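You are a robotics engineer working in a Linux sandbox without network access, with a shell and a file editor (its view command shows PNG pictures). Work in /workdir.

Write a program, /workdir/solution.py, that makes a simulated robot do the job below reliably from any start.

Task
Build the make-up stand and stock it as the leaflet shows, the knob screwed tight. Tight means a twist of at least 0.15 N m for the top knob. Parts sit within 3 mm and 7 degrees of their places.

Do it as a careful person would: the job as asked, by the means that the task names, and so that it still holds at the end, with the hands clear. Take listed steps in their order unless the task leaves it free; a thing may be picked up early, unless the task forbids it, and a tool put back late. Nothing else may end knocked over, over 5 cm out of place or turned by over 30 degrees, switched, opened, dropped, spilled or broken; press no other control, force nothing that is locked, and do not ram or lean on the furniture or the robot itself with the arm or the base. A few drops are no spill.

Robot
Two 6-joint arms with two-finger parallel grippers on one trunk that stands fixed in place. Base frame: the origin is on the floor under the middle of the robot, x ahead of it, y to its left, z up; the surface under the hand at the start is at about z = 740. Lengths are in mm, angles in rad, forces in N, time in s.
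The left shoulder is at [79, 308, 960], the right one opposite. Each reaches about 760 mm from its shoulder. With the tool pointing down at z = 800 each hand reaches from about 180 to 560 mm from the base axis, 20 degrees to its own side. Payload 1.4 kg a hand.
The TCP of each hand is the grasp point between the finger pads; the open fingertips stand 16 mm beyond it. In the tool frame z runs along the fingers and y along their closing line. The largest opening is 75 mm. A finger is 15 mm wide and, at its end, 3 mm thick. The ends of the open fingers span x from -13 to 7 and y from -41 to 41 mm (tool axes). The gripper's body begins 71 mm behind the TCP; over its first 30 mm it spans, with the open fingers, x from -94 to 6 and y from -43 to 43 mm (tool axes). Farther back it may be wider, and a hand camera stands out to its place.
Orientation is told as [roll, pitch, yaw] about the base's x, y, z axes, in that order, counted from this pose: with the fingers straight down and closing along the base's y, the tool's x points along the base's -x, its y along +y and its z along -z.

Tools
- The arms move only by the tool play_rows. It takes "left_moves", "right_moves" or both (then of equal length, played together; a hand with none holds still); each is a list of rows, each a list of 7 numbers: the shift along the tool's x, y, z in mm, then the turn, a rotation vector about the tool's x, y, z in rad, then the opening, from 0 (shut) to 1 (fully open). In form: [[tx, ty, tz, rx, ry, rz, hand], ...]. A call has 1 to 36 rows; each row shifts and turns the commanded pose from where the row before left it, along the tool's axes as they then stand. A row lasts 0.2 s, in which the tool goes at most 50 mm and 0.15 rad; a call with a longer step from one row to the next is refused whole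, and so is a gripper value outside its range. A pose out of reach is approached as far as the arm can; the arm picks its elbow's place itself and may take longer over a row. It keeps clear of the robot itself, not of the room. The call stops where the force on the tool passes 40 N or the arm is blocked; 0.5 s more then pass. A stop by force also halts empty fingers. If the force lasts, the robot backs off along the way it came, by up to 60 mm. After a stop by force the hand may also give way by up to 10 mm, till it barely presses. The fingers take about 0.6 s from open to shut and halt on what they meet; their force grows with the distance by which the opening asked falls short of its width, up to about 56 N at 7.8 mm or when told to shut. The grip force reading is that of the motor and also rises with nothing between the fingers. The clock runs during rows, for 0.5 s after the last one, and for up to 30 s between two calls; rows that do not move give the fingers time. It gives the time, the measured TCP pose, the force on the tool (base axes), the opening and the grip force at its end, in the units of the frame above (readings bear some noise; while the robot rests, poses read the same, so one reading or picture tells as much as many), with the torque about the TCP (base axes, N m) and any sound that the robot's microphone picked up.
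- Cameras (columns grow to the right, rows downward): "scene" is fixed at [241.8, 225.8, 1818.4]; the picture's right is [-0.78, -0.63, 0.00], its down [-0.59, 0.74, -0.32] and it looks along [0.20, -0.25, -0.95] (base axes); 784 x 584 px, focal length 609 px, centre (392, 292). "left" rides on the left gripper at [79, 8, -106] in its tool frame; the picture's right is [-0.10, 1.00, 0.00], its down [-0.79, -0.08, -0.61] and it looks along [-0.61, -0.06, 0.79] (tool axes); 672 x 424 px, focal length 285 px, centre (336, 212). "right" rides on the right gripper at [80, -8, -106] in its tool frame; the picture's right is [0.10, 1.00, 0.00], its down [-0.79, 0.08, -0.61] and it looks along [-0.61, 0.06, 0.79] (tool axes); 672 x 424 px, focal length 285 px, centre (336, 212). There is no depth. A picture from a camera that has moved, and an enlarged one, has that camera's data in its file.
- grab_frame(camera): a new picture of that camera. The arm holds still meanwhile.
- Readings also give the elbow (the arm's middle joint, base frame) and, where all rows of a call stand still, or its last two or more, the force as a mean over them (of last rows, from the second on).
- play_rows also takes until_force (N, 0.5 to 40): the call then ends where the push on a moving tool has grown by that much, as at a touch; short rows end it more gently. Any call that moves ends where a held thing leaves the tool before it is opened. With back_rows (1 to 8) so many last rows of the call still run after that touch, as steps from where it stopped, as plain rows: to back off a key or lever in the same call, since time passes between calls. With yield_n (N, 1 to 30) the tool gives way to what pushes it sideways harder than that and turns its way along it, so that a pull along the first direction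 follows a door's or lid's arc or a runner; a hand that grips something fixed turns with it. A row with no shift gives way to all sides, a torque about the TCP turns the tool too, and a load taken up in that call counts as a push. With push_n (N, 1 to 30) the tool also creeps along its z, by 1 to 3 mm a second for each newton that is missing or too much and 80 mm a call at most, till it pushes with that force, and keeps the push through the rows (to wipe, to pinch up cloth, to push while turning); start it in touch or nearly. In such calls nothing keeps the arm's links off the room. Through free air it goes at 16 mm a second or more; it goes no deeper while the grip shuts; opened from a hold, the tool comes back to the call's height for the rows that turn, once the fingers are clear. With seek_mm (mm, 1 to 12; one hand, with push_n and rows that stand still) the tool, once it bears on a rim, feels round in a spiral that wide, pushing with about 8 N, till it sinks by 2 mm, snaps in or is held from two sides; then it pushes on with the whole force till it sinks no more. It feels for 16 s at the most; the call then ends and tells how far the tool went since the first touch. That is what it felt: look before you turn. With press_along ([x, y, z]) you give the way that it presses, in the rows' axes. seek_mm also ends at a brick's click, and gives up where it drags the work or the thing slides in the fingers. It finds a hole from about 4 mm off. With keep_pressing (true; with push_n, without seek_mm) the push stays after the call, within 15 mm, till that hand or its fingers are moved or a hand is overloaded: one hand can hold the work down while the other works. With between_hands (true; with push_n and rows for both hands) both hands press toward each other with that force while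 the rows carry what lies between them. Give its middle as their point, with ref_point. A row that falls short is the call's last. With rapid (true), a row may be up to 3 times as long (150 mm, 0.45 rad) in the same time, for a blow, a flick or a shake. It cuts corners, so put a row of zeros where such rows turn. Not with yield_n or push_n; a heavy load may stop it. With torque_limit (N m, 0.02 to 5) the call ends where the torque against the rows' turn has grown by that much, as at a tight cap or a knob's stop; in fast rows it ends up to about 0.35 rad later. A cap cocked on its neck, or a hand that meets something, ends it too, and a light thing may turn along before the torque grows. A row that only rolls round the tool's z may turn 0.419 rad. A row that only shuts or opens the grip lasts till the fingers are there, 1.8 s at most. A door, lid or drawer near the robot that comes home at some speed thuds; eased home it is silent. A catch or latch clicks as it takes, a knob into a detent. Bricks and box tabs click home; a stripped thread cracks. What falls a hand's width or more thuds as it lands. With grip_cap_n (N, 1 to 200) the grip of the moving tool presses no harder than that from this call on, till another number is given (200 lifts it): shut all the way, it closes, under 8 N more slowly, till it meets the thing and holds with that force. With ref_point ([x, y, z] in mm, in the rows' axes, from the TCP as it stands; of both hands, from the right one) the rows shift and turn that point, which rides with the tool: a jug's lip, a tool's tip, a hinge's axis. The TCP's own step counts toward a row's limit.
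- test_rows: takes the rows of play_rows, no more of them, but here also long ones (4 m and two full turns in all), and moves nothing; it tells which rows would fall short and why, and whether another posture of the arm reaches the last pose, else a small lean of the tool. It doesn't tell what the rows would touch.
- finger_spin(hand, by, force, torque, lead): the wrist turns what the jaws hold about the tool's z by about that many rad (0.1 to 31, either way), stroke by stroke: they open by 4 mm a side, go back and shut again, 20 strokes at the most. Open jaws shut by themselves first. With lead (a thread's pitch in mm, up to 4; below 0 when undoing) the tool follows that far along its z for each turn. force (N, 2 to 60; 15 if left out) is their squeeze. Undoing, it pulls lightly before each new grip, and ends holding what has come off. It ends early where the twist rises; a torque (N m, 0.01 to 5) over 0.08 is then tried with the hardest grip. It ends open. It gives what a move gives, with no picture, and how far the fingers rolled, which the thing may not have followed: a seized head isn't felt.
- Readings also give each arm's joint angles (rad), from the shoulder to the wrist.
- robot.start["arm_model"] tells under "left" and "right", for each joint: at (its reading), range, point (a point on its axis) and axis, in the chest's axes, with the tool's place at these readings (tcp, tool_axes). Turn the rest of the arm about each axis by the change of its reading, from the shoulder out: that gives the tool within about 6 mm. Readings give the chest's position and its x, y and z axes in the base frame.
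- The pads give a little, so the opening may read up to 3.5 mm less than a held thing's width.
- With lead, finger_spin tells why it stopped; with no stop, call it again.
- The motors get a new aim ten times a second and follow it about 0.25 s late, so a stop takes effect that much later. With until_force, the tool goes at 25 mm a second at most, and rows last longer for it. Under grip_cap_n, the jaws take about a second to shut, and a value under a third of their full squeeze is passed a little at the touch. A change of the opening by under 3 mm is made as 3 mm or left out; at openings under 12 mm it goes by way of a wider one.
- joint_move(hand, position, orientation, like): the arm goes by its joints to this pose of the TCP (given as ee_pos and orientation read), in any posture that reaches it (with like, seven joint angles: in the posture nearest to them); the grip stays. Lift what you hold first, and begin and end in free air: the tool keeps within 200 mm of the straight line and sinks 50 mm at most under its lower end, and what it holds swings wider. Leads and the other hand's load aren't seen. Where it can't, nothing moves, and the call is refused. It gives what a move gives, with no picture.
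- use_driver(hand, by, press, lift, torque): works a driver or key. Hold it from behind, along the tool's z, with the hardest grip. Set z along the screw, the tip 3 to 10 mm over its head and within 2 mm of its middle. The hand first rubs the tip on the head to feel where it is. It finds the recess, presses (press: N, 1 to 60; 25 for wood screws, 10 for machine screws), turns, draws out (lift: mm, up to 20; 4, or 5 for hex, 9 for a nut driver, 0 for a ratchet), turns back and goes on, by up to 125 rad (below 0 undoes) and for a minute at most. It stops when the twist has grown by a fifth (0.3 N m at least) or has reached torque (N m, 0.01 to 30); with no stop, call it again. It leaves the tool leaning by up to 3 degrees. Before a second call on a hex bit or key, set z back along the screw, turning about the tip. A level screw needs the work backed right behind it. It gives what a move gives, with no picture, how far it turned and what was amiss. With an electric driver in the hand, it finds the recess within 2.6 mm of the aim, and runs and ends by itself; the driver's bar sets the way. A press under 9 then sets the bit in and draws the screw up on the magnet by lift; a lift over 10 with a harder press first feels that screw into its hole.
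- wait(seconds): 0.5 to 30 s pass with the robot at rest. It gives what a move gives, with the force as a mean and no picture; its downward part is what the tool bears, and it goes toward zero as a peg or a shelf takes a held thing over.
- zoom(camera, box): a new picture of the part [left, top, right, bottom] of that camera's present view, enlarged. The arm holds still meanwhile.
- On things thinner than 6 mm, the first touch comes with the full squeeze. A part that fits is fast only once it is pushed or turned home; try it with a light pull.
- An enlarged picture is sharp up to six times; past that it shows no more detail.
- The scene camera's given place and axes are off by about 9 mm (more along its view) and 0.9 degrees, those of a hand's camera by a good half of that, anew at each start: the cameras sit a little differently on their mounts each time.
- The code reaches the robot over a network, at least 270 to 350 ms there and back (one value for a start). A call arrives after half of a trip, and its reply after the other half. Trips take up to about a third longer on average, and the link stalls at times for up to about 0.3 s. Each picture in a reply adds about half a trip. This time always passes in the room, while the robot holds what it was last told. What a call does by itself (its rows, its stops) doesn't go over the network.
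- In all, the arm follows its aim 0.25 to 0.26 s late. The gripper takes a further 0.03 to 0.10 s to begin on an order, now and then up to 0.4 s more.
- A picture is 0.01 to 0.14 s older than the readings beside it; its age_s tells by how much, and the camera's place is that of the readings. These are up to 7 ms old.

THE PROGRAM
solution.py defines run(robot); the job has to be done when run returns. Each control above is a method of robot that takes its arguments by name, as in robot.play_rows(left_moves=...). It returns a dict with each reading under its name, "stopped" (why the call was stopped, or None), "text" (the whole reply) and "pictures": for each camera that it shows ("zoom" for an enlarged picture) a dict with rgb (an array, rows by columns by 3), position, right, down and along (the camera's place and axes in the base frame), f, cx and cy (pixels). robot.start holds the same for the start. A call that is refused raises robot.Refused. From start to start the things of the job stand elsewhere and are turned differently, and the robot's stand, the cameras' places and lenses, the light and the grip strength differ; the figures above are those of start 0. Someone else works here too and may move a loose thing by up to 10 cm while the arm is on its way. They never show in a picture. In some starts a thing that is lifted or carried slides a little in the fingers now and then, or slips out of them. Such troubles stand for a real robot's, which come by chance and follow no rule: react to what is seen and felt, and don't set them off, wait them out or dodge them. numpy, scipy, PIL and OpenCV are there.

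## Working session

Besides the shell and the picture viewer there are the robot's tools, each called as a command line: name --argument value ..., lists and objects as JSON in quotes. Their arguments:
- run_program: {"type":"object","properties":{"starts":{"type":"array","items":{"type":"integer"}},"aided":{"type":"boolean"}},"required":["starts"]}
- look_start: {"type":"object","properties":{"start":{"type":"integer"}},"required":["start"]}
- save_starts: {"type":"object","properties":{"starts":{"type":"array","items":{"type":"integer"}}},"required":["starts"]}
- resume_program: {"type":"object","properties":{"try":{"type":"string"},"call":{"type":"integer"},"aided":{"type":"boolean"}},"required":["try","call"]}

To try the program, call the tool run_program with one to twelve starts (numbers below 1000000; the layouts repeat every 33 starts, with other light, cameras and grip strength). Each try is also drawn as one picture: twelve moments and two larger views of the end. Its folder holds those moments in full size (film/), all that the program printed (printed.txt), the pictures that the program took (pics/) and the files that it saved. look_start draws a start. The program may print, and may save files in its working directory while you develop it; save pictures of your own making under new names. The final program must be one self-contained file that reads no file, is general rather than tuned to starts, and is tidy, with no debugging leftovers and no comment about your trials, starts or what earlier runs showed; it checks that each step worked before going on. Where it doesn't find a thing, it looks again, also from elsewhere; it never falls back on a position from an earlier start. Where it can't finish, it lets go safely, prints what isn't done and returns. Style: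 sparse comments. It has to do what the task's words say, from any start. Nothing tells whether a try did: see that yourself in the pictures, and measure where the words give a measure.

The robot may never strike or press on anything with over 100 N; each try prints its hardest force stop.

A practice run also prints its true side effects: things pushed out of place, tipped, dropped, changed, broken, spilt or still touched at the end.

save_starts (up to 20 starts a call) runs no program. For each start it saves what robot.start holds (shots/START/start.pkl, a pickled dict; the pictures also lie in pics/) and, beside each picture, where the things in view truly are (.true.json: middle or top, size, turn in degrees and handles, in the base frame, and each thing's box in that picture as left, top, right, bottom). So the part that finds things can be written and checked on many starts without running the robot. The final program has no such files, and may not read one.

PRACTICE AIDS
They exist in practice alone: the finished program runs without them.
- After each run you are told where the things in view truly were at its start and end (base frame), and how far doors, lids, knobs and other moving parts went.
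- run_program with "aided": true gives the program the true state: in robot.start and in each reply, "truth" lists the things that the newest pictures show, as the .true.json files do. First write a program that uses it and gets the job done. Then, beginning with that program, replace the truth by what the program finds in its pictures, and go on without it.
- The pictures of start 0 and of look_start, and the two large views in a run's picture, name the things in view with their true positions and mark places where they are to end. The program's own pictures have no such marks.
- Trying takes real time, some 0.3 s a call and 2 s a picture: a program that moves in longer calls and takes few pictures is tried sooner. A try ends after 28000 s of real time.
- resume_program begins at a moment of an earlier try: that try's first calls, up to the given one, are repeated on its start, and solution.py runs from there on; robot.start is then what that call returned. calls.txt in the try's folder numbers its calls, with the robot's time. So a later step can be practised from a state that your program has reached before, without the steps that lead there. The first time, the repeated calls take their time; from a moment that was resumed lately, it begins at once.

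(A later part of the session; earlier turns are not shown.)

```bash
cd /workdir; sed -n 1,420p src/job.py
```

```text
from collections import Counter
from itertools import islice

from arm import *

ORDER = ["large tier", "panel", "jar", "small tier", "knob", "varnish", "lipstick"]
TOLERANCE = {"jar": 1.5, "varnish": 1.4, "lipstick": 1.0, "knob": 1.1, "panel": 1.3}
NUDGED = np.array([0.6, 0.6, 0, 0, 0, 0.006])
SLIP = np.array([0.8, 0.2, 0.8, 0.008, 0.03, 0.008])
KNOB_GAP = 52


class DeadEnd(Trouble):
    pass


class Fitting:
    """Brings a held thing down into a seat, and watches both with the hand's camera."""

    def __init__(self, job, arm, thing, seat, rest):
        self.job, self.world, self.arm, self.thing, self.seat, self.rest = job, job.world, arm, thing, seat, rest
        self.bias = TIPPED if seat.tipped else pose()

    def aim(self, height, x=0.0, y=0.0, turn=0.0):
        return self.seat.pose() @ pose(rz(turn), (x, y, height)) @ self.bias @ self.rest @ inv(self.thing.T)

    def miss(self):
        return offset(self.seat.pose(), self.thing.pose() @ inv(self.bias @ self.rest))

    def height(self, x=0.0):
        miss = self.miss()
        return miss[2] - x * miss[4]

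    def off_line(self):
        """Sideways miss, tilt and, where it matters, the turn, in mm."""
        x, shape = self.miss(), self.thing.shape
        return max(norm(x[:2]), abs(x[5]) * 35 if shape.period else 0, norm(x[3:5]) * 25)

    def look(self, whole=False):
        thing, parent = self.thing, self.seat.parent
        if not self.job.holds(self.arm):
            raise Trouble("it slipped out")
        around = np.vstack([apply(thing.pose(), thing.shape.skin * 1.15), apply(self.seat.pose(), CUBE * (40, 40, 12))])
        view = self.world.picture(self.arm.name, None if whole else around)
        if parent and parent.kind == "rack":
            parent.loosen(4 * NUDGED)
        near = [t for t in self.world.things if parent and t.rides(parent.root()) and t.shape.bounds[0] > 60]
        seen = self.world.look(view, None if whole else [thing] + near)
        self.job.say("look", thing in seen, any(t in seen for t in near), self.miss()[:3], np.degrees(self.miss()[3:]))
        return any(t in seen for t in near)

    def look_again(self):
        """After a touch both may have moved a little."""
        self.thing.loosen(SLIP, inv(self.thing.T))
        if self.seat.parent:
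            self.seat.parent.root().loosen(NUDGED)
        self.look()

    def line_up(self, top):
        """The joints stick, so each correction is made by coming down anew."""
        for k, more in enumerate((0, 0, 0, 0.1, 0.2, 0.4, 0.7, 1.2)):
            tolerance = more + (TOLERANCE.get(self.thing.kind, 0.8) if self.seat.parent else 4)
            self.arm.trim(1.0 if k < 2 else 0.55)
            self.arm.slide(self.aim(top + 14), self.aim(top + 5), pace=5, still=2)
            if self.off_line() < tolerance + 0.7 or k == 1:
                self.look()
                if self.off_line() < tolerance and self.height() > top + 1:
                    return

    def sink(self, height, lag, free, *shift, corner=0.0):
        """Goes down till the thing, or a corner of it, is below a height; False if it is held up."""
        for extra in (1, 3.5, 6.5) if self.thing.kind == "panel" else (3, 6.5):
            self.arm.slide(self.aim(height - lag - extra, *shift), pace=3, still=1)
            self.look_again()
            if self.height(corner) < height:
                return True
            if self.arm.push > free + 4:
                break
        return False

    def stir(self, height):
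        """Feels about for the opening in widening circles."""
        a = np.linspace(0, 5 * np.pi, 26)
        turn = 3 * DEG * np.sin(1.7 * a) * bool(self.thing.shape.period)
        self.arm.slide(*(self.aim(height, r * np.cos(b), r * np.sin(b), t) for r, b, t in zip(1.5 + a / 5, a, turn)),
                       self.aim(height), pace=14)

    def wedge(self, lag, free):
        """A tipped panel has its outer corner in. Pushed against the rim, its inner one clears the hub."""
        shift = np.zeros(2)
        for turn in np.array([0, 0, 1, -1]) * DEG:
            before, shift = shift, shift + (np.clip(4.5 - self.miss()[0], 1, 4.5), -0.5 * self.miss()[1])
            self.arm.slide(self.aim(11 - lag, *before), self.aim(11 - lag, *shift, turn), pace=2.5, still=1)
            self.job.say("wedge", shift, self.miss()[:3])
            if self.sink(5.3, lag, free, *shift, turn, corner=-34.5):
                return True
            if self.height() > self.seat.mouth - 3 or shift[0] > 10:
                break
        return False

    def enter(self, top):
        """A panel that is held up is tried a little to either side; other things feel about."""
        panel, bias = self.thing.kind == "panel", self.bias
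        for attempt, side in enumerate((0, 0, 1.2, -1.2, 2.4, -2.4)):
            self.bias = pose(None, (0, side * panel, 0)) @ bias
            self.line_up(top)
            lag, free, past = np.clip(self.height() - top - 5, -3, 3), self.arm.push, max(top - 5, 2)
            inside = self.sink(past, lag, free)
            if not inside and not panel and (attempt or self.thing.shape.period):
                self.job.say("blocked")
                self.stir(top - 4 - lag)
                self.look_again()
                inside = self.height() < past + 2.5 and self.sink(past, lag, free)
            self.bias = bias
            if inside and (not self.seat.tipped or self.wedge(lag, free)):
                return
            self.job.say("again")
            self.arm.slide(self.aim(top + 14), self.aim(top + 7), pace=5, still=1)
        raise Trouble("it does not go in")

    def thread(self):
        """Sets the knob on its stud and turns it till the thread has it."""
        for attempt in range(4):
            self.line_up(self.seat.mouth)
            low = 6 - np.clip(self.height() - self.seat.mouth - 5, -3, 3)
            self.arm.slide(self.aim(low + 1), pace=3, still=1)
            if attempt:
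                self.stir(low + 1)
            self.arm.slide(*(self.aim(low, turn=a) for a in FIRST_TURN), pace=14, still=1)
            self.look_again()
            if self.height() < 9.7:
                return
            self.job.say("blocked")
            self.arm.slide(*(self.aim(low + 3, turn=a) for a in FIRST_TURN[::-1]), self.aim(low + 3), pace=14)
            self.arm.slide(self.aim(self.seat.mouth + 14), self.aim(self.seat.mouth + 7), pace=5, still=1)
        raise Trouble("it does not go on")

    def lower(self):
        """A tier held by its rim jams when it tips toward the hand, so it is tipped slightly away."""
        free, step, jams = self.arm.push, 10, 0
        reach = (self.rest @ inv(self.thing.T))[:3, 3] * (1, 1, 0)
        self.bias = pose(expm(np.cross(reach, UP) / 86 * 0.8 * DEG * (norm(reach) > 60)))
        while self.height() > 13:
            height = max(self.height() - step, 7)
            self.arm.slide(self.aim(height), pace=3)
            step = 16
            if self.height() > 50 or self.arm.push > free + 3:
                self.look_again()
            if self.height() > min(height + 6, height + step - 2) or self.arm.push > free + 6:
                step, jams = 8, jams + 1
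                self.job.say("jam")
                if jams > 5:
                    raise Trouble("it sticks")
                for _ in range(2):
                    self.arm.slide(self.aim(self.height() + 3), pace=3, still=1)
                    self.look_again()
        self.bias = pose()
        for height in (-1.5, -4):
            if self.height() > 1 and self.arm.push < free + 5:
                self.arm.slide(self.aim(height), pace=3, still=1)
        if self.height() > 3:
            self.look_again()
        if self.height() > 6:
            raise Trouble("it does not go down")


class Screwing:
    """Turns the knob in strokes. It is tight when it drags the whole stand round, which takes about 0.3 N m."""

    def __init__(self, job):
        self.job, self.world = job, job.world
        self.knob, self.tier, self.base = (job.world.one(kind) for kind in ("knob", "small tier", "base"))
        choices = [(job.plan.sweep(self.knob, name, grasp), name, grasp) for name in SIDE for grasp in GRASPS["knob"]]
        self.angles, name, self.grasp = max(choices, key=lambda c: min(len(c[0]), 37) + 4 * c[2].merit - 99 * (len(c[0]) < 8))
        if len(self.angles) < 8:
            raise Trouble("no hand can turn the knob")
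        self.arm, self.pace = job.arms[name], 42 + 6 * max(self.grasp.merit, -3)

    def height(self):
        return self.knob.within(self.base)[0][2, 3] - 120

    def aim(self, angle, down=0.0):
        return pose(rz(angle), apply(self.base.pose(), (120 + self.height() - down) * UP)) @ self.grasp.T

    def look(self, turn):
        """Gives the angle by which the stand has gone round clockwise."""
        before = heading(self.base.pose())
        self.base.loosen((1.5, 1.5, 0, 0, 0, turn))
        self.knob.loosen((0.1, 0.1, 0.6, 0, 0, 0))
        self.world.look(self.world.picture(self.arm.name, apply(self.tier.pose(), CUBE * (70, 70, 30) + 30 * UP)), [self.tier, self.knob])
        self.job.say("knob h %.2f" % self.height(), self.base.pose()[:2, 3], "%.1f" % np.degrees(heading(self.base.pose())), "twist", self.arm.twist)
        return wrap(before - heading(self.base.pose()), QUARTER)

    def stroke(self):
        """Near the end it goes in short parts. True if the stand came along."""
        arm, angles, dragged = self.arm, self.angles, 0.0
        arm.trim(0.4)
        arm.slide(self.aim(angles[0]), still=1)
        arm.grip(0)
        if not 24 < arm.hand.gap < 32:
            raise Trouble("the grip on the knob is amiss")
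        if self.height() > 2.6:
            arm.slide(*(self.aim(a, 1) for a in angles[::2]), pace=self.pace)
            return False
        for part in np.array_split(angles, len(angles) // 5):
            arm.slide(*(self.aim(a, 1.5) for a in part), pace=self.pace)
            if arm.twist > 0.17 or dragged > 4 * DEG:
                dragged += self.look(0.2)
            if dragged > 14 * DEG or arm.twist > 0.65 and self.height() < 1.6:
                return True
        return False

    def run(self):
        arm, job, heights = self.arm, self.job, []
        job.go(arm, backed(self.aim(self.angles[0]), SHORT_BACK), KNOB_GAP)
        self.world.look(self.world.picture(arm.name))
        arm.trim()
        arm.slide(self.aim(self.angles[0]), pace=8, still=2)
        self.look(0.01)
        while len(heights) < 16 or self.height() < heights[-16] - 0.8:
            job.mark()
            heights.append(self.height())
            if self.knob.missed > 1:
                self.world.lose(self.knob)
                raise Trouble("the knob is gone")
            tight = self.stroke()
            arm.grip(KNOB_GAP)
            if not tight:
                arm.slide(*(self.aim(a) for a in self.angles[::-2]), pace=self.pace + 5, still=2)
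                tight = abs(self.look(0.25)) > 20 * DEG
            if tight:
                arm.withdraw(backed(arm.pose(), SHORT_BACK), 9)
                arm.synced = False
                self.look(0.05)
                if self.height() < 3:
                    return
                break
        raise Trouble("the knob does not go down")


class Job:
    def __init__(self, robot):
        self.world = World(robot)
        self.plan = Planner(self.world)
        self.arms = {name: Arm(self.world, name) for name in SIDE}
        self.rests = {name: self.resting_places(name) for name in SIDE}
        self.busy, self.seats, self.examined, self.tight = set(SIDE), {}, [], False

    def say(self, *words):
        pass

    def mark(self):
        pass

    def resting_places(self, name):
        """Poses beside the table, first those that hide least of it from the fixed camera."""
        eye, s = self.world.eyes["scene"].pose()[:3, 3], SIDE[name]
        rays = np.mgrid[300:760:50, -500:501:50, 770:771].reshape(3, -1).T - eye
        rays /= norm(rays)[:, None]

        def hidden(T):
            pts, radii = link_balls(forward(name, solve(name, T)[0]))
            along = rays @ (pts - eye).T
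            return (((pts - eye) ** 2).sum(1) - along ** 2 < (radii + 10) ** 2).any(1).sum()

        return sorted((pose(tool_axes(s * a, 0), shoulder(name) + rz(s * a) @ (r, 0, 30))
                       for r in (230, 280) for a in np.array([45, 65, 85, 105]) * DEG if r * np.sin(a) < 265), key=hidden)

    def held(self, arm):
        return [t for t in self.world.things if t.rides(arm.hand.tool)]

    def holds(self, arm):
        return bool(self.held(arm)) and arm.hand.gap > max(arm.grasp.width - 12, 1.5)

    def load(self, arm):
        return np.vstack([np.zeros((0, 3))] + [apply(t.within(arm.hand.tool)[0], t.shape.skin) for t in self.held(arm)])

    def go(self, arm, T, gap=None, short=False):
        """Takes the hand through free air to T, with the other one out of the way."""
        for name in self.busy - {arm.name}:
            self.park(self.arms[name])
        self.busy.add(arm.name)
        self.fly(arm, T, gap, short)

    def fly(self, arm, T, gap=None, short=False):
        """With short, it stops before the way gets narrow."""
        arm.sync()
        held, load = self.held(arm), self.load(arm)
        widest = round(max(arm.hand.gap, gap or 0))
        goal, margin = solve(arm.name, T)
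        way = self.plan.route(arm.name, solve(arm.name, arm.pose())[0], goal, widest, held, load) if margin > -0.06 else None
        if way is None:
            raise Trouble("no free way")
        clear = self.plan.room(arm.name, way, widest, held, load)
        end = max(np.flatnonzero(clear > 14), default=0) + 1 if short else len(way)
        arm.lead = np.zeros(6)
        arm.gap = arm.gap if gap is None else float(np.clip(gap, 0, 75))
        if end > 1:
            arm.follow(way[:end], clear[:end])

    def park(self, arm):
        if arm.name in self.busy:
            self.fly(arm, self.rests[arm.name][0])
            self.busy.discard(arm.name)

    def overlook(self, name, point, height, gap=12, side=0.0):
        """Brings the hand's camera this high above a point, to look at it from behind or from a side; False if it can't."""
        arm, out = self.arms[name], rz(side) @ (point - shoulder(name)) * (1, 1, 0)
        for lean in np.array([15, 28, 40, 50]) * DEG:
            T = pose(tool_axes(np.arctan2(out[1], out[0]), lean))
            eye = point + height * (UP - np.tan(lean + 0.38) * out / norm(out))
            T[:3, 3] = eye - (T @ arm.hand.eye.T)[:3, 3]
            q, margin = solve(name, T)
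            if margin > 0.1 and self.plan.room(name, q[None], gap)[0] > 35:
                with suppress(Trouble):
                    self.go(arm, T, gap)
                    return True
        return False

    def circle(self, point, sides):
        """Brings a hand's camera to up to three sides of a point in turn, and yields the hand's name."""
        hands = sorted(SIDE, key=lambda name: (name not in self.busy, -SIDE[name] * point[1]))
        return islice((name for name in hands for side in sides
                       if any(self.overlook(name, point, height, 75, side) for height in (190, 250))), 3)

    def inspect(self, name, point, height):
        """Looks at a part of the table for whatever is missing."""
        world = self.world
        if not self.overlook(name, np.asarray(point, float), height):
            return False
        view = world.picture(name)
        world.look(view)
        dropped = [t for t in world.things if t.lost and t.kind in STAINS]
        world.discover([(view, (230, -620), (830, 620))], [k for k in COUNTS if k in ("large tier", "small tier") or k not in [t.kind for t in dropped]])
        for thing, places in [(t, world.clues(view, t, np.r_[t.middle()[:2], TABLE + 15])) for t in dropped if t.lost]:
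            for place in places[:2]:
                if thing.lost and all(norm(place - p) > 40 for kind, p in self.examined if kind == thing.kind):
                    self.examined.append((thing.kind, place))
                    self.examine(thing, place)
        return True

    def examine(self, thing, place):
        """Looks closely from several sides to tell how a lost thing lies."""
        world, sights, best, place = self.world, [], [], np.array(place)
        for name in self.circle(place, (0, 0.8, -0.8)):
            world.look(world.picture(name))
            view = world.picture(name, place + CUBE * (thing.size() + 12))
            for spot in world.clues(view, thing, place)[:1]:
                sights.insert(0, (view, view.eye.pose()))
                poses = [T for _, T in best[:5]] + world.guesses(view, thing, spot)
                best = sorted((world.agreement(thing, T, sights) for T in poses), key=lambda b: -b[0])
                self.say("examine", *("%.2f/%.0f" % (s, np.degrees(tilt(T))) for s, T in best[:8]))
            if not best or best[0][0] < 0.2:
                return
            place[:] = apply(best[0][1], STAINS[thing.kind][1] * UP)
        if best and best[0][0] > 0.42:
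            world.settle(view, thing, inv(view.eye.pose()) @ best[0][1], 0.03)
            self.say("found", thing.kind, thing.middle(), np.degrees(tilt(thing.pose())))
            any(self.claim(thing, seat) for seat in self.free_seats(thing.kind) + self.plan.stops(thing) if seat.parent)

    def claim(self, thing, seat):
        """Notes it if a thing sits in this seat."""
        up = np.clip(offset(seat.pose(), thing.pose())[2], 0, 8) if thing.kind == "knob" else 0
        goals = raised(seat.T, up) @ turns(thing.shape)
        x = offset(seat.parent.pose() @ goals, thing.pose())
        k = norm(x[:, 3:]).argmin()
        if not (norm(x[k, :2]) < (8 if "tier" in thing.kind else 4) and abs(x[k, 2]) < 2.5 and norm(x[k, 3:5]) < 0.1 and abs(x[k, 5]) < 0.15):
            return False
        thing.attach(seat.parent)
        thing.constrain(seat.parent, goals[k], (0.5, 0.5, 0.4 + up / 2, 0.01, 0.01, 0.03 if thing.shape.period else 8))
        thing.seat = seat if seat in self.seats[thing.kind] else None
        return True

    def glance(self, arm, thing):
        around = apply(thing.pose(), thing.shape.skin * 1.2) + np.resize(CUBE, (100, 3)) * 12
        return self.world.look(self.world.picture(arm.name, around), [thing])

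    def scan(self):
        for arm in self.arms.values():
            self.park(arm)
        self.world.scan_table()

    def search(self, everywhere=True):
        """Looks for what is missing with the hands' cameras: where it was last, then all over the table."""
        places, self.examined = [(*t.middle()[:2], TABLE) for t in self.world.things if t.lost], []
        for point in places + [(x, y, TABLE) for y in (380, 100, -100, -380) for x in (420, 600) if everywhere]:
            if set(self.world.missing()) - {"leaflet"}:
                any(self.inspect("left" if point[1] > 0 else "right", point, height) for height in (280, 200))

    def survey(self):
        """Finds the things; each arm then looks at some of them, which tells how it truly stands."""
        world = self.world
        self.scan()
        for name, kind in (("right", "small tier"), ("left", "large tier")):
            for kind, y, height in ((kind, 220 * SIDE[name], 300), ("base", 0, 190)):
                known = world.all(kind)
                if self.inspect(name, known[0].middle() if known else (520, y, TABLE), height) and kind == "base" and world.all(kind):
                    self.glance(self.arms[name], world.one(kind))
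        self.search()
        if not all(world.all(kind) for kind in ("base", "large tier", "small tier", "rack")):
            raise Trouble("parts of the stand are not to be found")
        self.plan.mark_ground()
        self.seats = {kind: seats(world, kind) for kind in ORDER}

    def take(self, move):
        world, arm, thing, grasp = self.world, self.arms[move.hand], move.thing, move.grasp
        hold, gap = inv(thing.pose()) @ move.pick, grasp.width + 2 * grasp.spare

        def aim(back):
            return backed(thing.pose() @ hold, back)

        self.go(arm, aim(BACK), gap)
        seen = world.look(world.picture(arm.name))
        self.say("seen", thing in seen, offset(move.pick, aim(0))[:3])
        if thing.missed and not self.glance(arm, thing) and thing.root() not in seen:
            world.lose(thing.root())
            raise Trouble("it is gone")
        if thing.missed > 2:
            world.lose(thing)
            raise Trouble("it is gone")
```

```bash
cd /workdir; sed -n 420,660p src/job.py; cat src/arm.py src/rig.py
```

```text
            raise Trouble("it is gone")
        if norm(offset(move.pick, aim(0)) * (1, 1, 1, 90, 90, 90 if thing.shape.period else 0)) > 15 \
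                or self.plan.hand_room(aim(np.array([0, 14, 30.0])), gap, [thing]).min() < 0:
            return False
        arm.trim()
        arm.slide(aim(30), pace=8, still=1)
        self.glance(arm, thing)
        if norm(arm.pose()[:3, 3] - aim(30)[:3, 3]) > 15:
            raise Trouble("it has moved")
        arm.trim()
        arm.slide(aim(0), pace=8, still=1)
        for _ in range(3):
            miss = offset(aim(0), arm.pose())
            self.say("at grasp", miss[:3], np.degrees(miss[3:]))
            if norm(miss * (0.8, 1.3, 0.8, 40, 20, 30 if thing.shape.period else 0)) < 2.4:
                break
            arm.trim(0.8)
            arm.slide(aim(11), aim(0), pace=6, still=2)
        before = offset(hold, inv(thing.pose()) @ arm.pose())
        if norm(before[:3]) > 7:
            raise Trouble("the fingers are held up")
        arm.grip(0)
        self.say("gap", arm.hand.gap, "of", grasp.width)
        if not max(grasp.width - 4, 1.5) < arm.hand.gap < grasp.width + 3:
            arm.grip(gap)
            raise Trouble("the grip is amiss")
        thing.reset(arm.hand.tool, inv(nudge(hold, before * (1, 0, 1, 0, 1, 0))), np.zeros(6))
        thing.loosen((1.2, 0.5, 1.2, 0.02, 0.025, 0.02), inv(thing.T))
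        thing.seat, arm.grasp = None, grasp._replace(T=hold)
        arm.withdraw(raised(arm.pose(), LIFT), 7)
        if thing.kind != "base":
            self.glance(arm, thing)
        return True

    def put(self, arm, thing, seat):
        grasp = arm.grasp._replace(T=inv(thing.T))
        score = self.plan.places(thing, arm.name, grasp, seat)[1]
        if score.max() == -np.inf:
            score = self.plan.places(thing, arm.name, arm.grasp, seat)[1]
        if score.max() == -np.inf:
            raise Trouble("there is no room for the hand")
        fittings = [Fitting(self, arm, thing, seat, seat.rest @ turn) for turn in turns(thing.shape)]
        on_post = [f for f in fittings if "tier" in thing.kind and seat.parent and f.off_line() < 8 and f.height() < seat.mouth]
        fitting = on_post[0] if on_post else fittings[score.argmax()]
        if not on_post:
            self.bring(fitting)
        try:
            self.fit(fitting)
        except Trouble:
            if self.holds(arm):
                arm.lead = np.zeros(6)
                arm.slide(raised(arm.pose(), max(seat.mouth + 2 * HOVER - fitting.height(), HOVER)), pace=4)
            raise
        self.let_go(arm, thing, seat)
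        self.say("put", fitting.miss()[:3], np.degrees(fitting.miss()[3:]))
        self.confirm(thing, seat)

    def confirm(self, thing, seat):
        """Checks that a thing is where it was put; in doubt, from other sides."""
        def there():
            return not thing.missed and (not seat.parent or self.claim(thing, seat))

        if seat.parent and not (thing.sure > 0.62 and there()):
            for name in self.circle(thing.middle(), (0.8, -0.8, 0)):
                view = self.world.picture(name, thing.root().middle() + CUBE * (thing.root().size() + 15))
                thing.seat = None
                thing.loosen((2, 1, 3, 0.02, 0.07, 0.02), pose(None, thing.shape.bounds[1] / 2 * UP))
                self.world.look(view, [t for t in self.world.things if t.rides(thing.root())])
                self.say("confirm", "%.2f" % thing.sure, offset(seat.pose(), thing.pose())[:3])
                if thing.sure > 0.62 and there():
                    break
        if thing.missed:
            self.world.lose(thing)
        elif not there():
            thing.attach(None)
            thing.seat = None

    def review(self):
        """Looks after things that are no longer seen in their seats, as long as they can be got at."""
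        exposed = ("varnish", "lipstick") if self.done("small tier") else ("panel", "jar")
        for thing in self.world.things:
            if thing.kind in exposed and thing.seat and thing.missed > 1:
                self.say("review", thing.kind)
                self.confirm(thing, thing.seat)

    def bring(self, fitting):
        arm, thing, height = fitting.arm, fitting.thing, fitting.seat.mouth + HOVER
        if "tier" in thing.kind and fitting.seat.parent:
            self.peek(arm, fitting)
        self.go(arm, fitting.aim(height), short=True)
        thing.loosen(SLIP, inv(thing.T))
        fitting.look(whole=True)
        if norm(fitting.miss()[:3] - height * UP) > 12:
            self.go(arm, fitting.aim(height))

    def fit(self, fitting):
        kind, seat = fitting.thing.kind, fitting.seat
        if not seat.parent:
            fitting.line_up(0)
        elif kind == "knob":
            return fitting.thread()
        else:
            for top in (seat.mouth, seat.mouth - 15) if "tier" in kind else (seat.mouth,):
                if fitting.height() > top - 12:
                    fitting.enter(top)
        fitting.lower()

    def peek(self, arm, fitting):
        """A tier will hide the stand, so the camera first looks past its rim."""
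        tier, base, best = fitting.thing, fitting.seat.parent, []
        hover = fitting.aim(fitting.seat.mouth + HOVER + 15)
        shown = base if tier.kind == "large tier" else self.world.one("large tier")
        for T in pose(None, rz(np.arange(12) * np.pi / 6) @ (115, 0, 0)) @ hover:
            (q, margin), V = solve(arm.name, T), inv(T @ arm.hand.eye.T)
            if margin > 0.05 and self.plan.room(arm.name, q[None], round(arm.hand.gap), [tier], self.load(arm))[0] > 20:
                edges = seen_edges(self.world.lenses[arm.name], shown.shape, V @ shown.pose(), [(tier.shape, V @ T @ tier.T, 3)])
                best.append((len(edges) - norm(T[:3, 3] - arm.pose()[:3, 3]) / 5, T))
        if best:
            self.go(arm, max(best, key=lambda b: b[0])[1])
            fitting.look(whole=True)

    def let_go(self, arm, thing, seat):
        thing.attach(seat.parent)
        arm.grip(self.plan.opening(arm.pose(), thing, arm.grasp))
        arm.withdraw(backed(arm.pose(), BACK), 9)
        thing.loosen((1, 1, 1.2, 0.02, 0.02, 0.02))
        if seat.parent:
            thing.root().loosen(2 * NUDGED)
        else:
            self.world.ground(thing)
        self.world.look(self.world.picture(arm.name), [t for t in self.world.things if t.rides(thing.root())])

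    def shift_stand(self, arm, base, seat):
        """Carries the stand by its post, just clear of the table."""
        start = raised(base.pose(), TABLE - base.pose()[2, 3])
        steps = glide(pose(rz(heading(start)), start[:3, 3]), seat.T, 8) @ inv(base.T)
        arm.trim()
        arm.slide(*raised(steps, 12), pace=12, still=1)
        arm.trim()
        arm.slide(raised(steps[-1], -1), pace=4)
        arm.lead = np.zeros(6)
        arm.slide(arm.pose(), pace=5, still=1)
        self.let_go(arm, base, seat)

    def set_down(self, arm):
        """Frees the hand: at a clear place if it can, else right where it is."""
        thing = self.held(arm)[0].root()
        stops = [] if thing.kind == "base" else self.plan.stops(thing) + self.plan.beds(thing) * (thing.kind in RESCUES)
        for stop in sorted(stops, key=lambda s: 20 * tilt(s.rest) - self.plan.places(thing, arm.name, arm.grasp, s)[1].max())[:2]:
            with suppress(Trouble):
                if self.holds(arm):
                    self.put(arm, thing, stop)
        if self.holds(arm):
            free = arm.push
            while apply(thing.pose(), thing.shape.skin)[:, 2].min() > TABLE + 1 and arm.push < free + 6 and self.holds(arm):
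                arm.slide(raised(arm.pose(), -4), pace=4, still=1)
            self.let_go(arm, thing, Seat(None, thing.pose(), 0))

    def free_hands(self):
        for arm in (self.arms[name] for name in sorted(self.busy)):
            with suppress(Trouble):
                if self.holds(arm):
                    self.set_down(arm)
            with suppress(Trouble):
                for thing in self.held(arm)[:1]:
                    self.world.lose(thing.root())
                gap = round(min(arm.hand.gap + 8, 75))
                if self.plan.hand_room(arm.pose()[None], gap, ())[0] < 15:
                    arm.grip(gap)
                    arm.withdraw(backed(arm.pose(), 40), 8)
                self.world.look(self.world.picture(arm.name))

    def recover(self):
        """Gets the hands free and clear after a mishap, and looks what has become of the things."""
        self.free_hands()
        with suppress(Trouble):
            self.search(False)
        with suppress(Trouble):
            self.scan()

    def step(self, kind):
        """Makes one move toward getting the things of a kind into their seats."""
        world = self.world
        world.watch_table()
        if any(t.missed > 1 and t.parent is None for t in world.things):
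            self.scan()
        things = [t for t in world.all(kind) if t.seat is None and not t.lost]
        if not things or any(t.lost for t in world.things):
            self.search()
            things = [t for t in world.all(kind) if t.seat is None and not t.lost]
        move = things and self.plan.next_move(things, self.free_seats(kind))
        if not move:
            raise DeadEnd("it is out of reach" if things else "it is not to be found")
        self.say("MOVE", move.thing.kind, move.thing.pose()[:2, 3], move.hand, "lean %.0f" % np.degrees(np.pi - tilt(move.grasp.T)),
                 "score %.0f" % move.score, "to", move.seat.pose()[:3, 3])
        self.plan.failed.append(move)
        if self.take(move):
            (self.shift_stand if move.thing.kind == "base" else self.put)(self.arms[move.hand], move.thing, move.seat)
        self.plan.failed.pop()

    def free_seats(self, kind):
        return [s for s in self.seats[kind] if all(t.seat is not s for t in self.world.things)]

    def done(self, kind):
        return bool(self.seats) and not self.free_seats(kind) and (self.tight or kind != "knob")

    def undone(self):
        return [kind for kind in ORDER if not self.done(kind)]

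    def build(self):
        """Works on the first step of the leaflet that is not done, till all are."""
        tries, troubles = Counter(), Counter()
        if not self.seats:
            self.survey()
        while self.undone():
            kind = self.undone()[0]
            tries[kind] += 1
            if tries[kind] > 14 + 4 * len(self.seats[kind]):
                raise Trouble(f"{kind}: it does not stay in its seat")
            self.mark()
            try:
                if self.free_seats(kind):
                    self.step(kind)
                else:
                    Screwing(self).run()
                    self.tight = True
            except Exception as trouble:
                self.say("TROUBLE", trouble)
                self.recover()
                troubles[kind] += 3 if isinstance(trouble, DeadEnd) else 1
                if troubles[kind] > 7:
                    raise Trouble(f"{kind}: {trouble}")
            with suppress(Trouble):
                self.review()

    def finish(self):
        for arm in self.arms.values():
            with suppress(Trouble):
                self.park(arm)
        print("Not done: " + ", ".join(self.undone()) if self.undone() else "The stand is built and stocked, and its knob is tight.")
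from contextlib import suppress

from plan import *

WRIST_FRICTION = 0.7 * DEG


class Trouble(Exception):
    pass


class Arm:
    """Moves one arm by rows; poses given to it are where the fingers are truly to be."""

    def __init__(self, world, name):
        self.world, self.robot, self.name, self.hand = world, world.robot, name, world.hands[name]
        self.told, self.synced, self.grasp = self.hand.read, False, None
        self.gap, self.lead, self.push, self.twist = 75.0, np.zeros(6), 0.0, 0.0

    def pose(self):
        return self.hand.tool.pose()

    def reading(self, T):
        """What the joints read when the fingers truly stand at T."""
        joints = self.hand.joints
        q = solve(self.name, T @ inv(self.hand.tool.within(joints)[0]))[0]
        return 2 * q - joints.true(q)

    def command(self, T):
        q = np.clip(self.reading(T) + self.lead, LOW + 0.005, HIGH - 0.005)
        q[2] = max(q[2], CRANK + 0.06)
        return forward(self.name, q)[-1]

    def lag(self):
        return solve(self.name, self.told)[0] - self.hand.joints.q

    def trim(self, share=1.0):
        """Makes up from now on for what the joints lag behind their command."""
        if self.push > 13:
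            raise Trouble("something is in the way")
        self.lead = self.lead + share * (np.clip(self.lag(), -0.07, 0.07) - self.lead)

    def sync(self):
        """After a stop the commanded pose is known only roughly; this sets it anew."""
        if not self.synced or self.gap and np.abs(self.lag()).max() > 2.2 * DEG:
            T = self.command(self.pose())
            yaw, pitch, roll = Rot.from_matrix(T[:3, :3] @ DOWN).as_euler("ZYX")
            like = np.insert(self.hand.joints.q, 2, 0).tolist()
            try:
                self.world.note(self.robot.joint_move(hand=self.name, position=T[:3, 3].tolist(), orientation=[roll, pitch, yaw], like=like))
                self.told, self.synced = T, True
            except self.robot.Refused:
                pass

    def play(self, steps):
        for k in range(0, len(steps), 36):
            rows = np.c_[steps[k:k + 36], np.full(len(steps[k:k + 36]), self.gap / 75)]
            try:
                reply = self.robot.play_rows(**{self.name + "_moves": rows.tolist()})
            except self.robot.Refused as refusal:
                raise Trouble(str(refusal))
            self.world.note(reply)
            self.push, self.twist = reply[self.name + "_ft_force"][2], reply[self.name + "_ft_torque"][2]
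            for row in rows:
                self.told = nudge(self.told, row[:6])
            halted = reply["stopped"] or "would meet" in reply["text"] and "the robot is in its own way"
            if halted or "out of reach" in reply["text"]:
                self.told, self.synced = self.hand.read, False
            if halted:
                raise Trouble(halted)

    def slide(self, *targets, pace=10.0, still=0):
        """Goes straight from target to target, by at most pace mm a row."""
        poses = [self.told]
        for T in targets:
            A, B = poses[-1], self.command(T)
            n = int(travel(np.array([A, B]))[0] / pace) + 1
            poses += list(nudge(A, np.outer(np.arange(1, n + 1) / n, offset(A, B))))
        poses = np.array(poses + poses[-1:] * still)
        self.play(offset(poses[:-1], poses[1:]))

    def withdraw(self, T, pace):
        """Goes back the way it came; the wrist sticks most, so it gets a head start."""
        self.lead[3] = WRIST_FRICTION * np.clip((self.reading(T)[3] - self.hand.joints.q[3]) / (2 * DEG), -1, 1)
        self.slide(self.pose(), T, pace=pace)

    def follow(self, way, clear):
        """Goes through postures, slowly where there is little room and toward the end."""
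        steps = travel(forward(self.name, way)[-1]) + 1e-6
        left = np.cumsum(steps[::-1])[::-1]
        ticks = np.r_[0, np.cumsum(steps / np.clip(np.minimum(clear[1:] + 6, 14 + left / 3), 10, 42))]
        at = np.linspace(0, ticks[-1], int(ticks[-1]) + 2)[1:]
        self.slide(*forward(self.name, np.array([np.interp(at, ticks, q) for q in way.T]).T)[-1], pace=47, still=1)

    def grip(self, gap):
        self.gap = float(np.clip(gap, 0, 75))
        self.play(np.zeros((1, 6)))
"""Development only: logging around the job."""
import pickle,os,time,traceback
import job as J
from job import *
from draw import overlay
np.set_printoptions(precision=1,suppress=True,linewidth=200)
NM={'jar':'night cream jar','varnish':'nail varnish bottle','lipstick':'navy lipstick','panel':'divider panel'}
F=[None];ST={'calls':0,'pics':0,'t':0,'truth':[]}
def log(*a):
    if F[0] is None: F[0]=open('log.txt','w')
    print(*a,file=F[0],flush=True)
class Proxy:
    def __init__(s,robot): s.r=robot;s.start=robot.start;s.Refused=robot.Refused
    def __getstate__(s): return {}
    def __getattr__(s,name):
        if name.startswith('__'): raise AttributeError(name)
        def call(**kw):
            ST['calls']+=1
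            try: r=getattr(s.r,name)(**kw)
            except s.Refused as e: log('REFUSED',name,str(e)[:300]);raise
            ST['t']=r.get('time_s',ST['t'])
            if r.get('truth'): ST['truth']=r['truth']
            if name in('grab_frame','zoom'):
                ST['pics']+=1;ST['pic']=list(r['pictures'].values())[0]
            else:
                h=kw.get('hand') or('left' if 'left_moves' in kw else 'right');o={k:np.round(v,2) for k,v in kw.items() if not k.endswith('moves') and name!='joint_move' and k!='hand'}
                log(f"  c{ST['calls']} t{r['time_s']:.0f} {name[:4]} {h[0]} n{len(kw.get(h+'_moves',()))}",np.array(r[h+'_ee_pos']),'F',np.array(r[h+'_ft_force']),'tz',r[h+'_ft_torque'][2],'gap',r[h+'_finger_gap'],r[h+'_finger_force'],o or '',r['stopped'] or '',*[l for l in r['text'].split('\n') if not l.startswith(('left joints allow','right joints allow','time_s','left_','right_','chest','truth','stopped','stops so far'))])
            return r
        return call
class TWorld(World):
    def view(s,camera,pic):
        v=super().view(camera,pic);v.items=[];v.notes=[];v.n=ST['pics'];v.cam=camera
        os.makedirs('snap',exist_ok=True);keep=s.lenses
        s.lenses={k:type('L',(),{})and None for k in keep}
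        pickle.dump((s,camera,{k:x for k,x in pic.items()},v.white,v.grey),open(f'snap/{v.n:03d}.pkl','wb'));s.lenses=keep
        return v
    def trace(s,view,thing,*a):
        if isinstance(thing,str):
            q,tint,score,T=a
            if q>.42 and tint>.3: view.notes.append(f"?{thing[:3]}:{q:.2f}/{tint:.1f}/{score:.2f}")
            return
        shape,T,S,f,screens=a
        if f.count>=15:
            view.items.append((shape,f.T,screens));d=(view.eye.pose()[:3,:3]@(f.T-T)[:3,3])
            view.notes.append(f"{thing.kind[:3]}{'*' if isinstance(thing.parent,Frame) and not isinstance(thing.parent,Thing) else ''}:{f.quality:.2f}/{f.count}/s{surprise(offset(T,f.T),S):.0f}/d{norm(d):.1f}")
    def flush(s,view):
        if view.notes:
            log(f'  p{view.n}',view.cam,f'f{view.f:.0f}',' '.join(view.notes));view.notes=[]
        im=overlay(view,view.items);im[view.mask>0]=im[view.mask>0]//4*3;os.makedirs('ov',exist_ok=True);cv2.imwrite(f'ov/{view.n:03d}.jpg',im)
    def look(s,view,things=None):
        r=super().look(view,things);s.flush(view);return r
    def discover(s,patches,*a):
        super().discover(patches,*a)
        for v,_,_ in patches: s.flush(v)
J.World=TWorld
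def truth_of(thing):
    tr=ST['truth'];tr=tr['things'] if isinstance(tr,dict) else tr
    c=[x for x in tr if x['name']==NM.get(thing.kind,thing.kind)]
    return min(c,key=lambda x:norm(np.array(x['centre'])-thing.middle())) if c else None
class TJob(Job):
    def say(s,*w):
        log('##',f"c{ST['calls']} t{ST['t']:.0f}",*w)
        if w[0]=='TROUBLE' and not isinstance(w[1],Trouble): log('BUG',traceback.format_exc());print('BUG',w[1])
    def mark(s):
        os.makedirs('ck',exist_ok=True);pickle.dump((s,dict(ST,pic=None)),open(f"ck/{ST['calls']}.pkl",'wb'));log('CHECKPOINT',ST['calls'],'real %.0f'%(time.time()-T0[0]))
T0=[time.time()]
def start(robot,body,resume=None):
    T0[0]=time.time();p=Proxy(robot)
    if resume:
        j,st=pickle.load(open('/workdir/runs/%s/ck/%d.pkl'%resume,'rb'));ST.update(st);j.world.robot=p
        for a in j.arms.values(): a.robot=p
        for t in j.world.things: t.shape=SHAPES[t.kind];t.missed=getattr(t,'missed',0);t.sure=0.
        for k,v in j.seats.items():
            for s in v: s.tipped=k=='panel';s.rest=np.eye(4)
        j.examined=[]
    else: j=TJob(p)
    try: body(j)
    except Exception: log(traceback.format_exc());print(traceback.format_exc()[-200:])
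    for h in j.world.hands.values(): log(h.name,np.degrees(h.joints.x[:9]),h.tool.parent.T[:3,3])
    pickle.dump([(t.kind,t.pose()) for t in j.world.things],open('lay.pkl','wb'))
    print('missing',j.world.missing(),'seated',sum(t.seat is not None for t in j.world.things),'real %.0f'%(time.time()-T0[0]),ST['calls'],ST['pics'])
```

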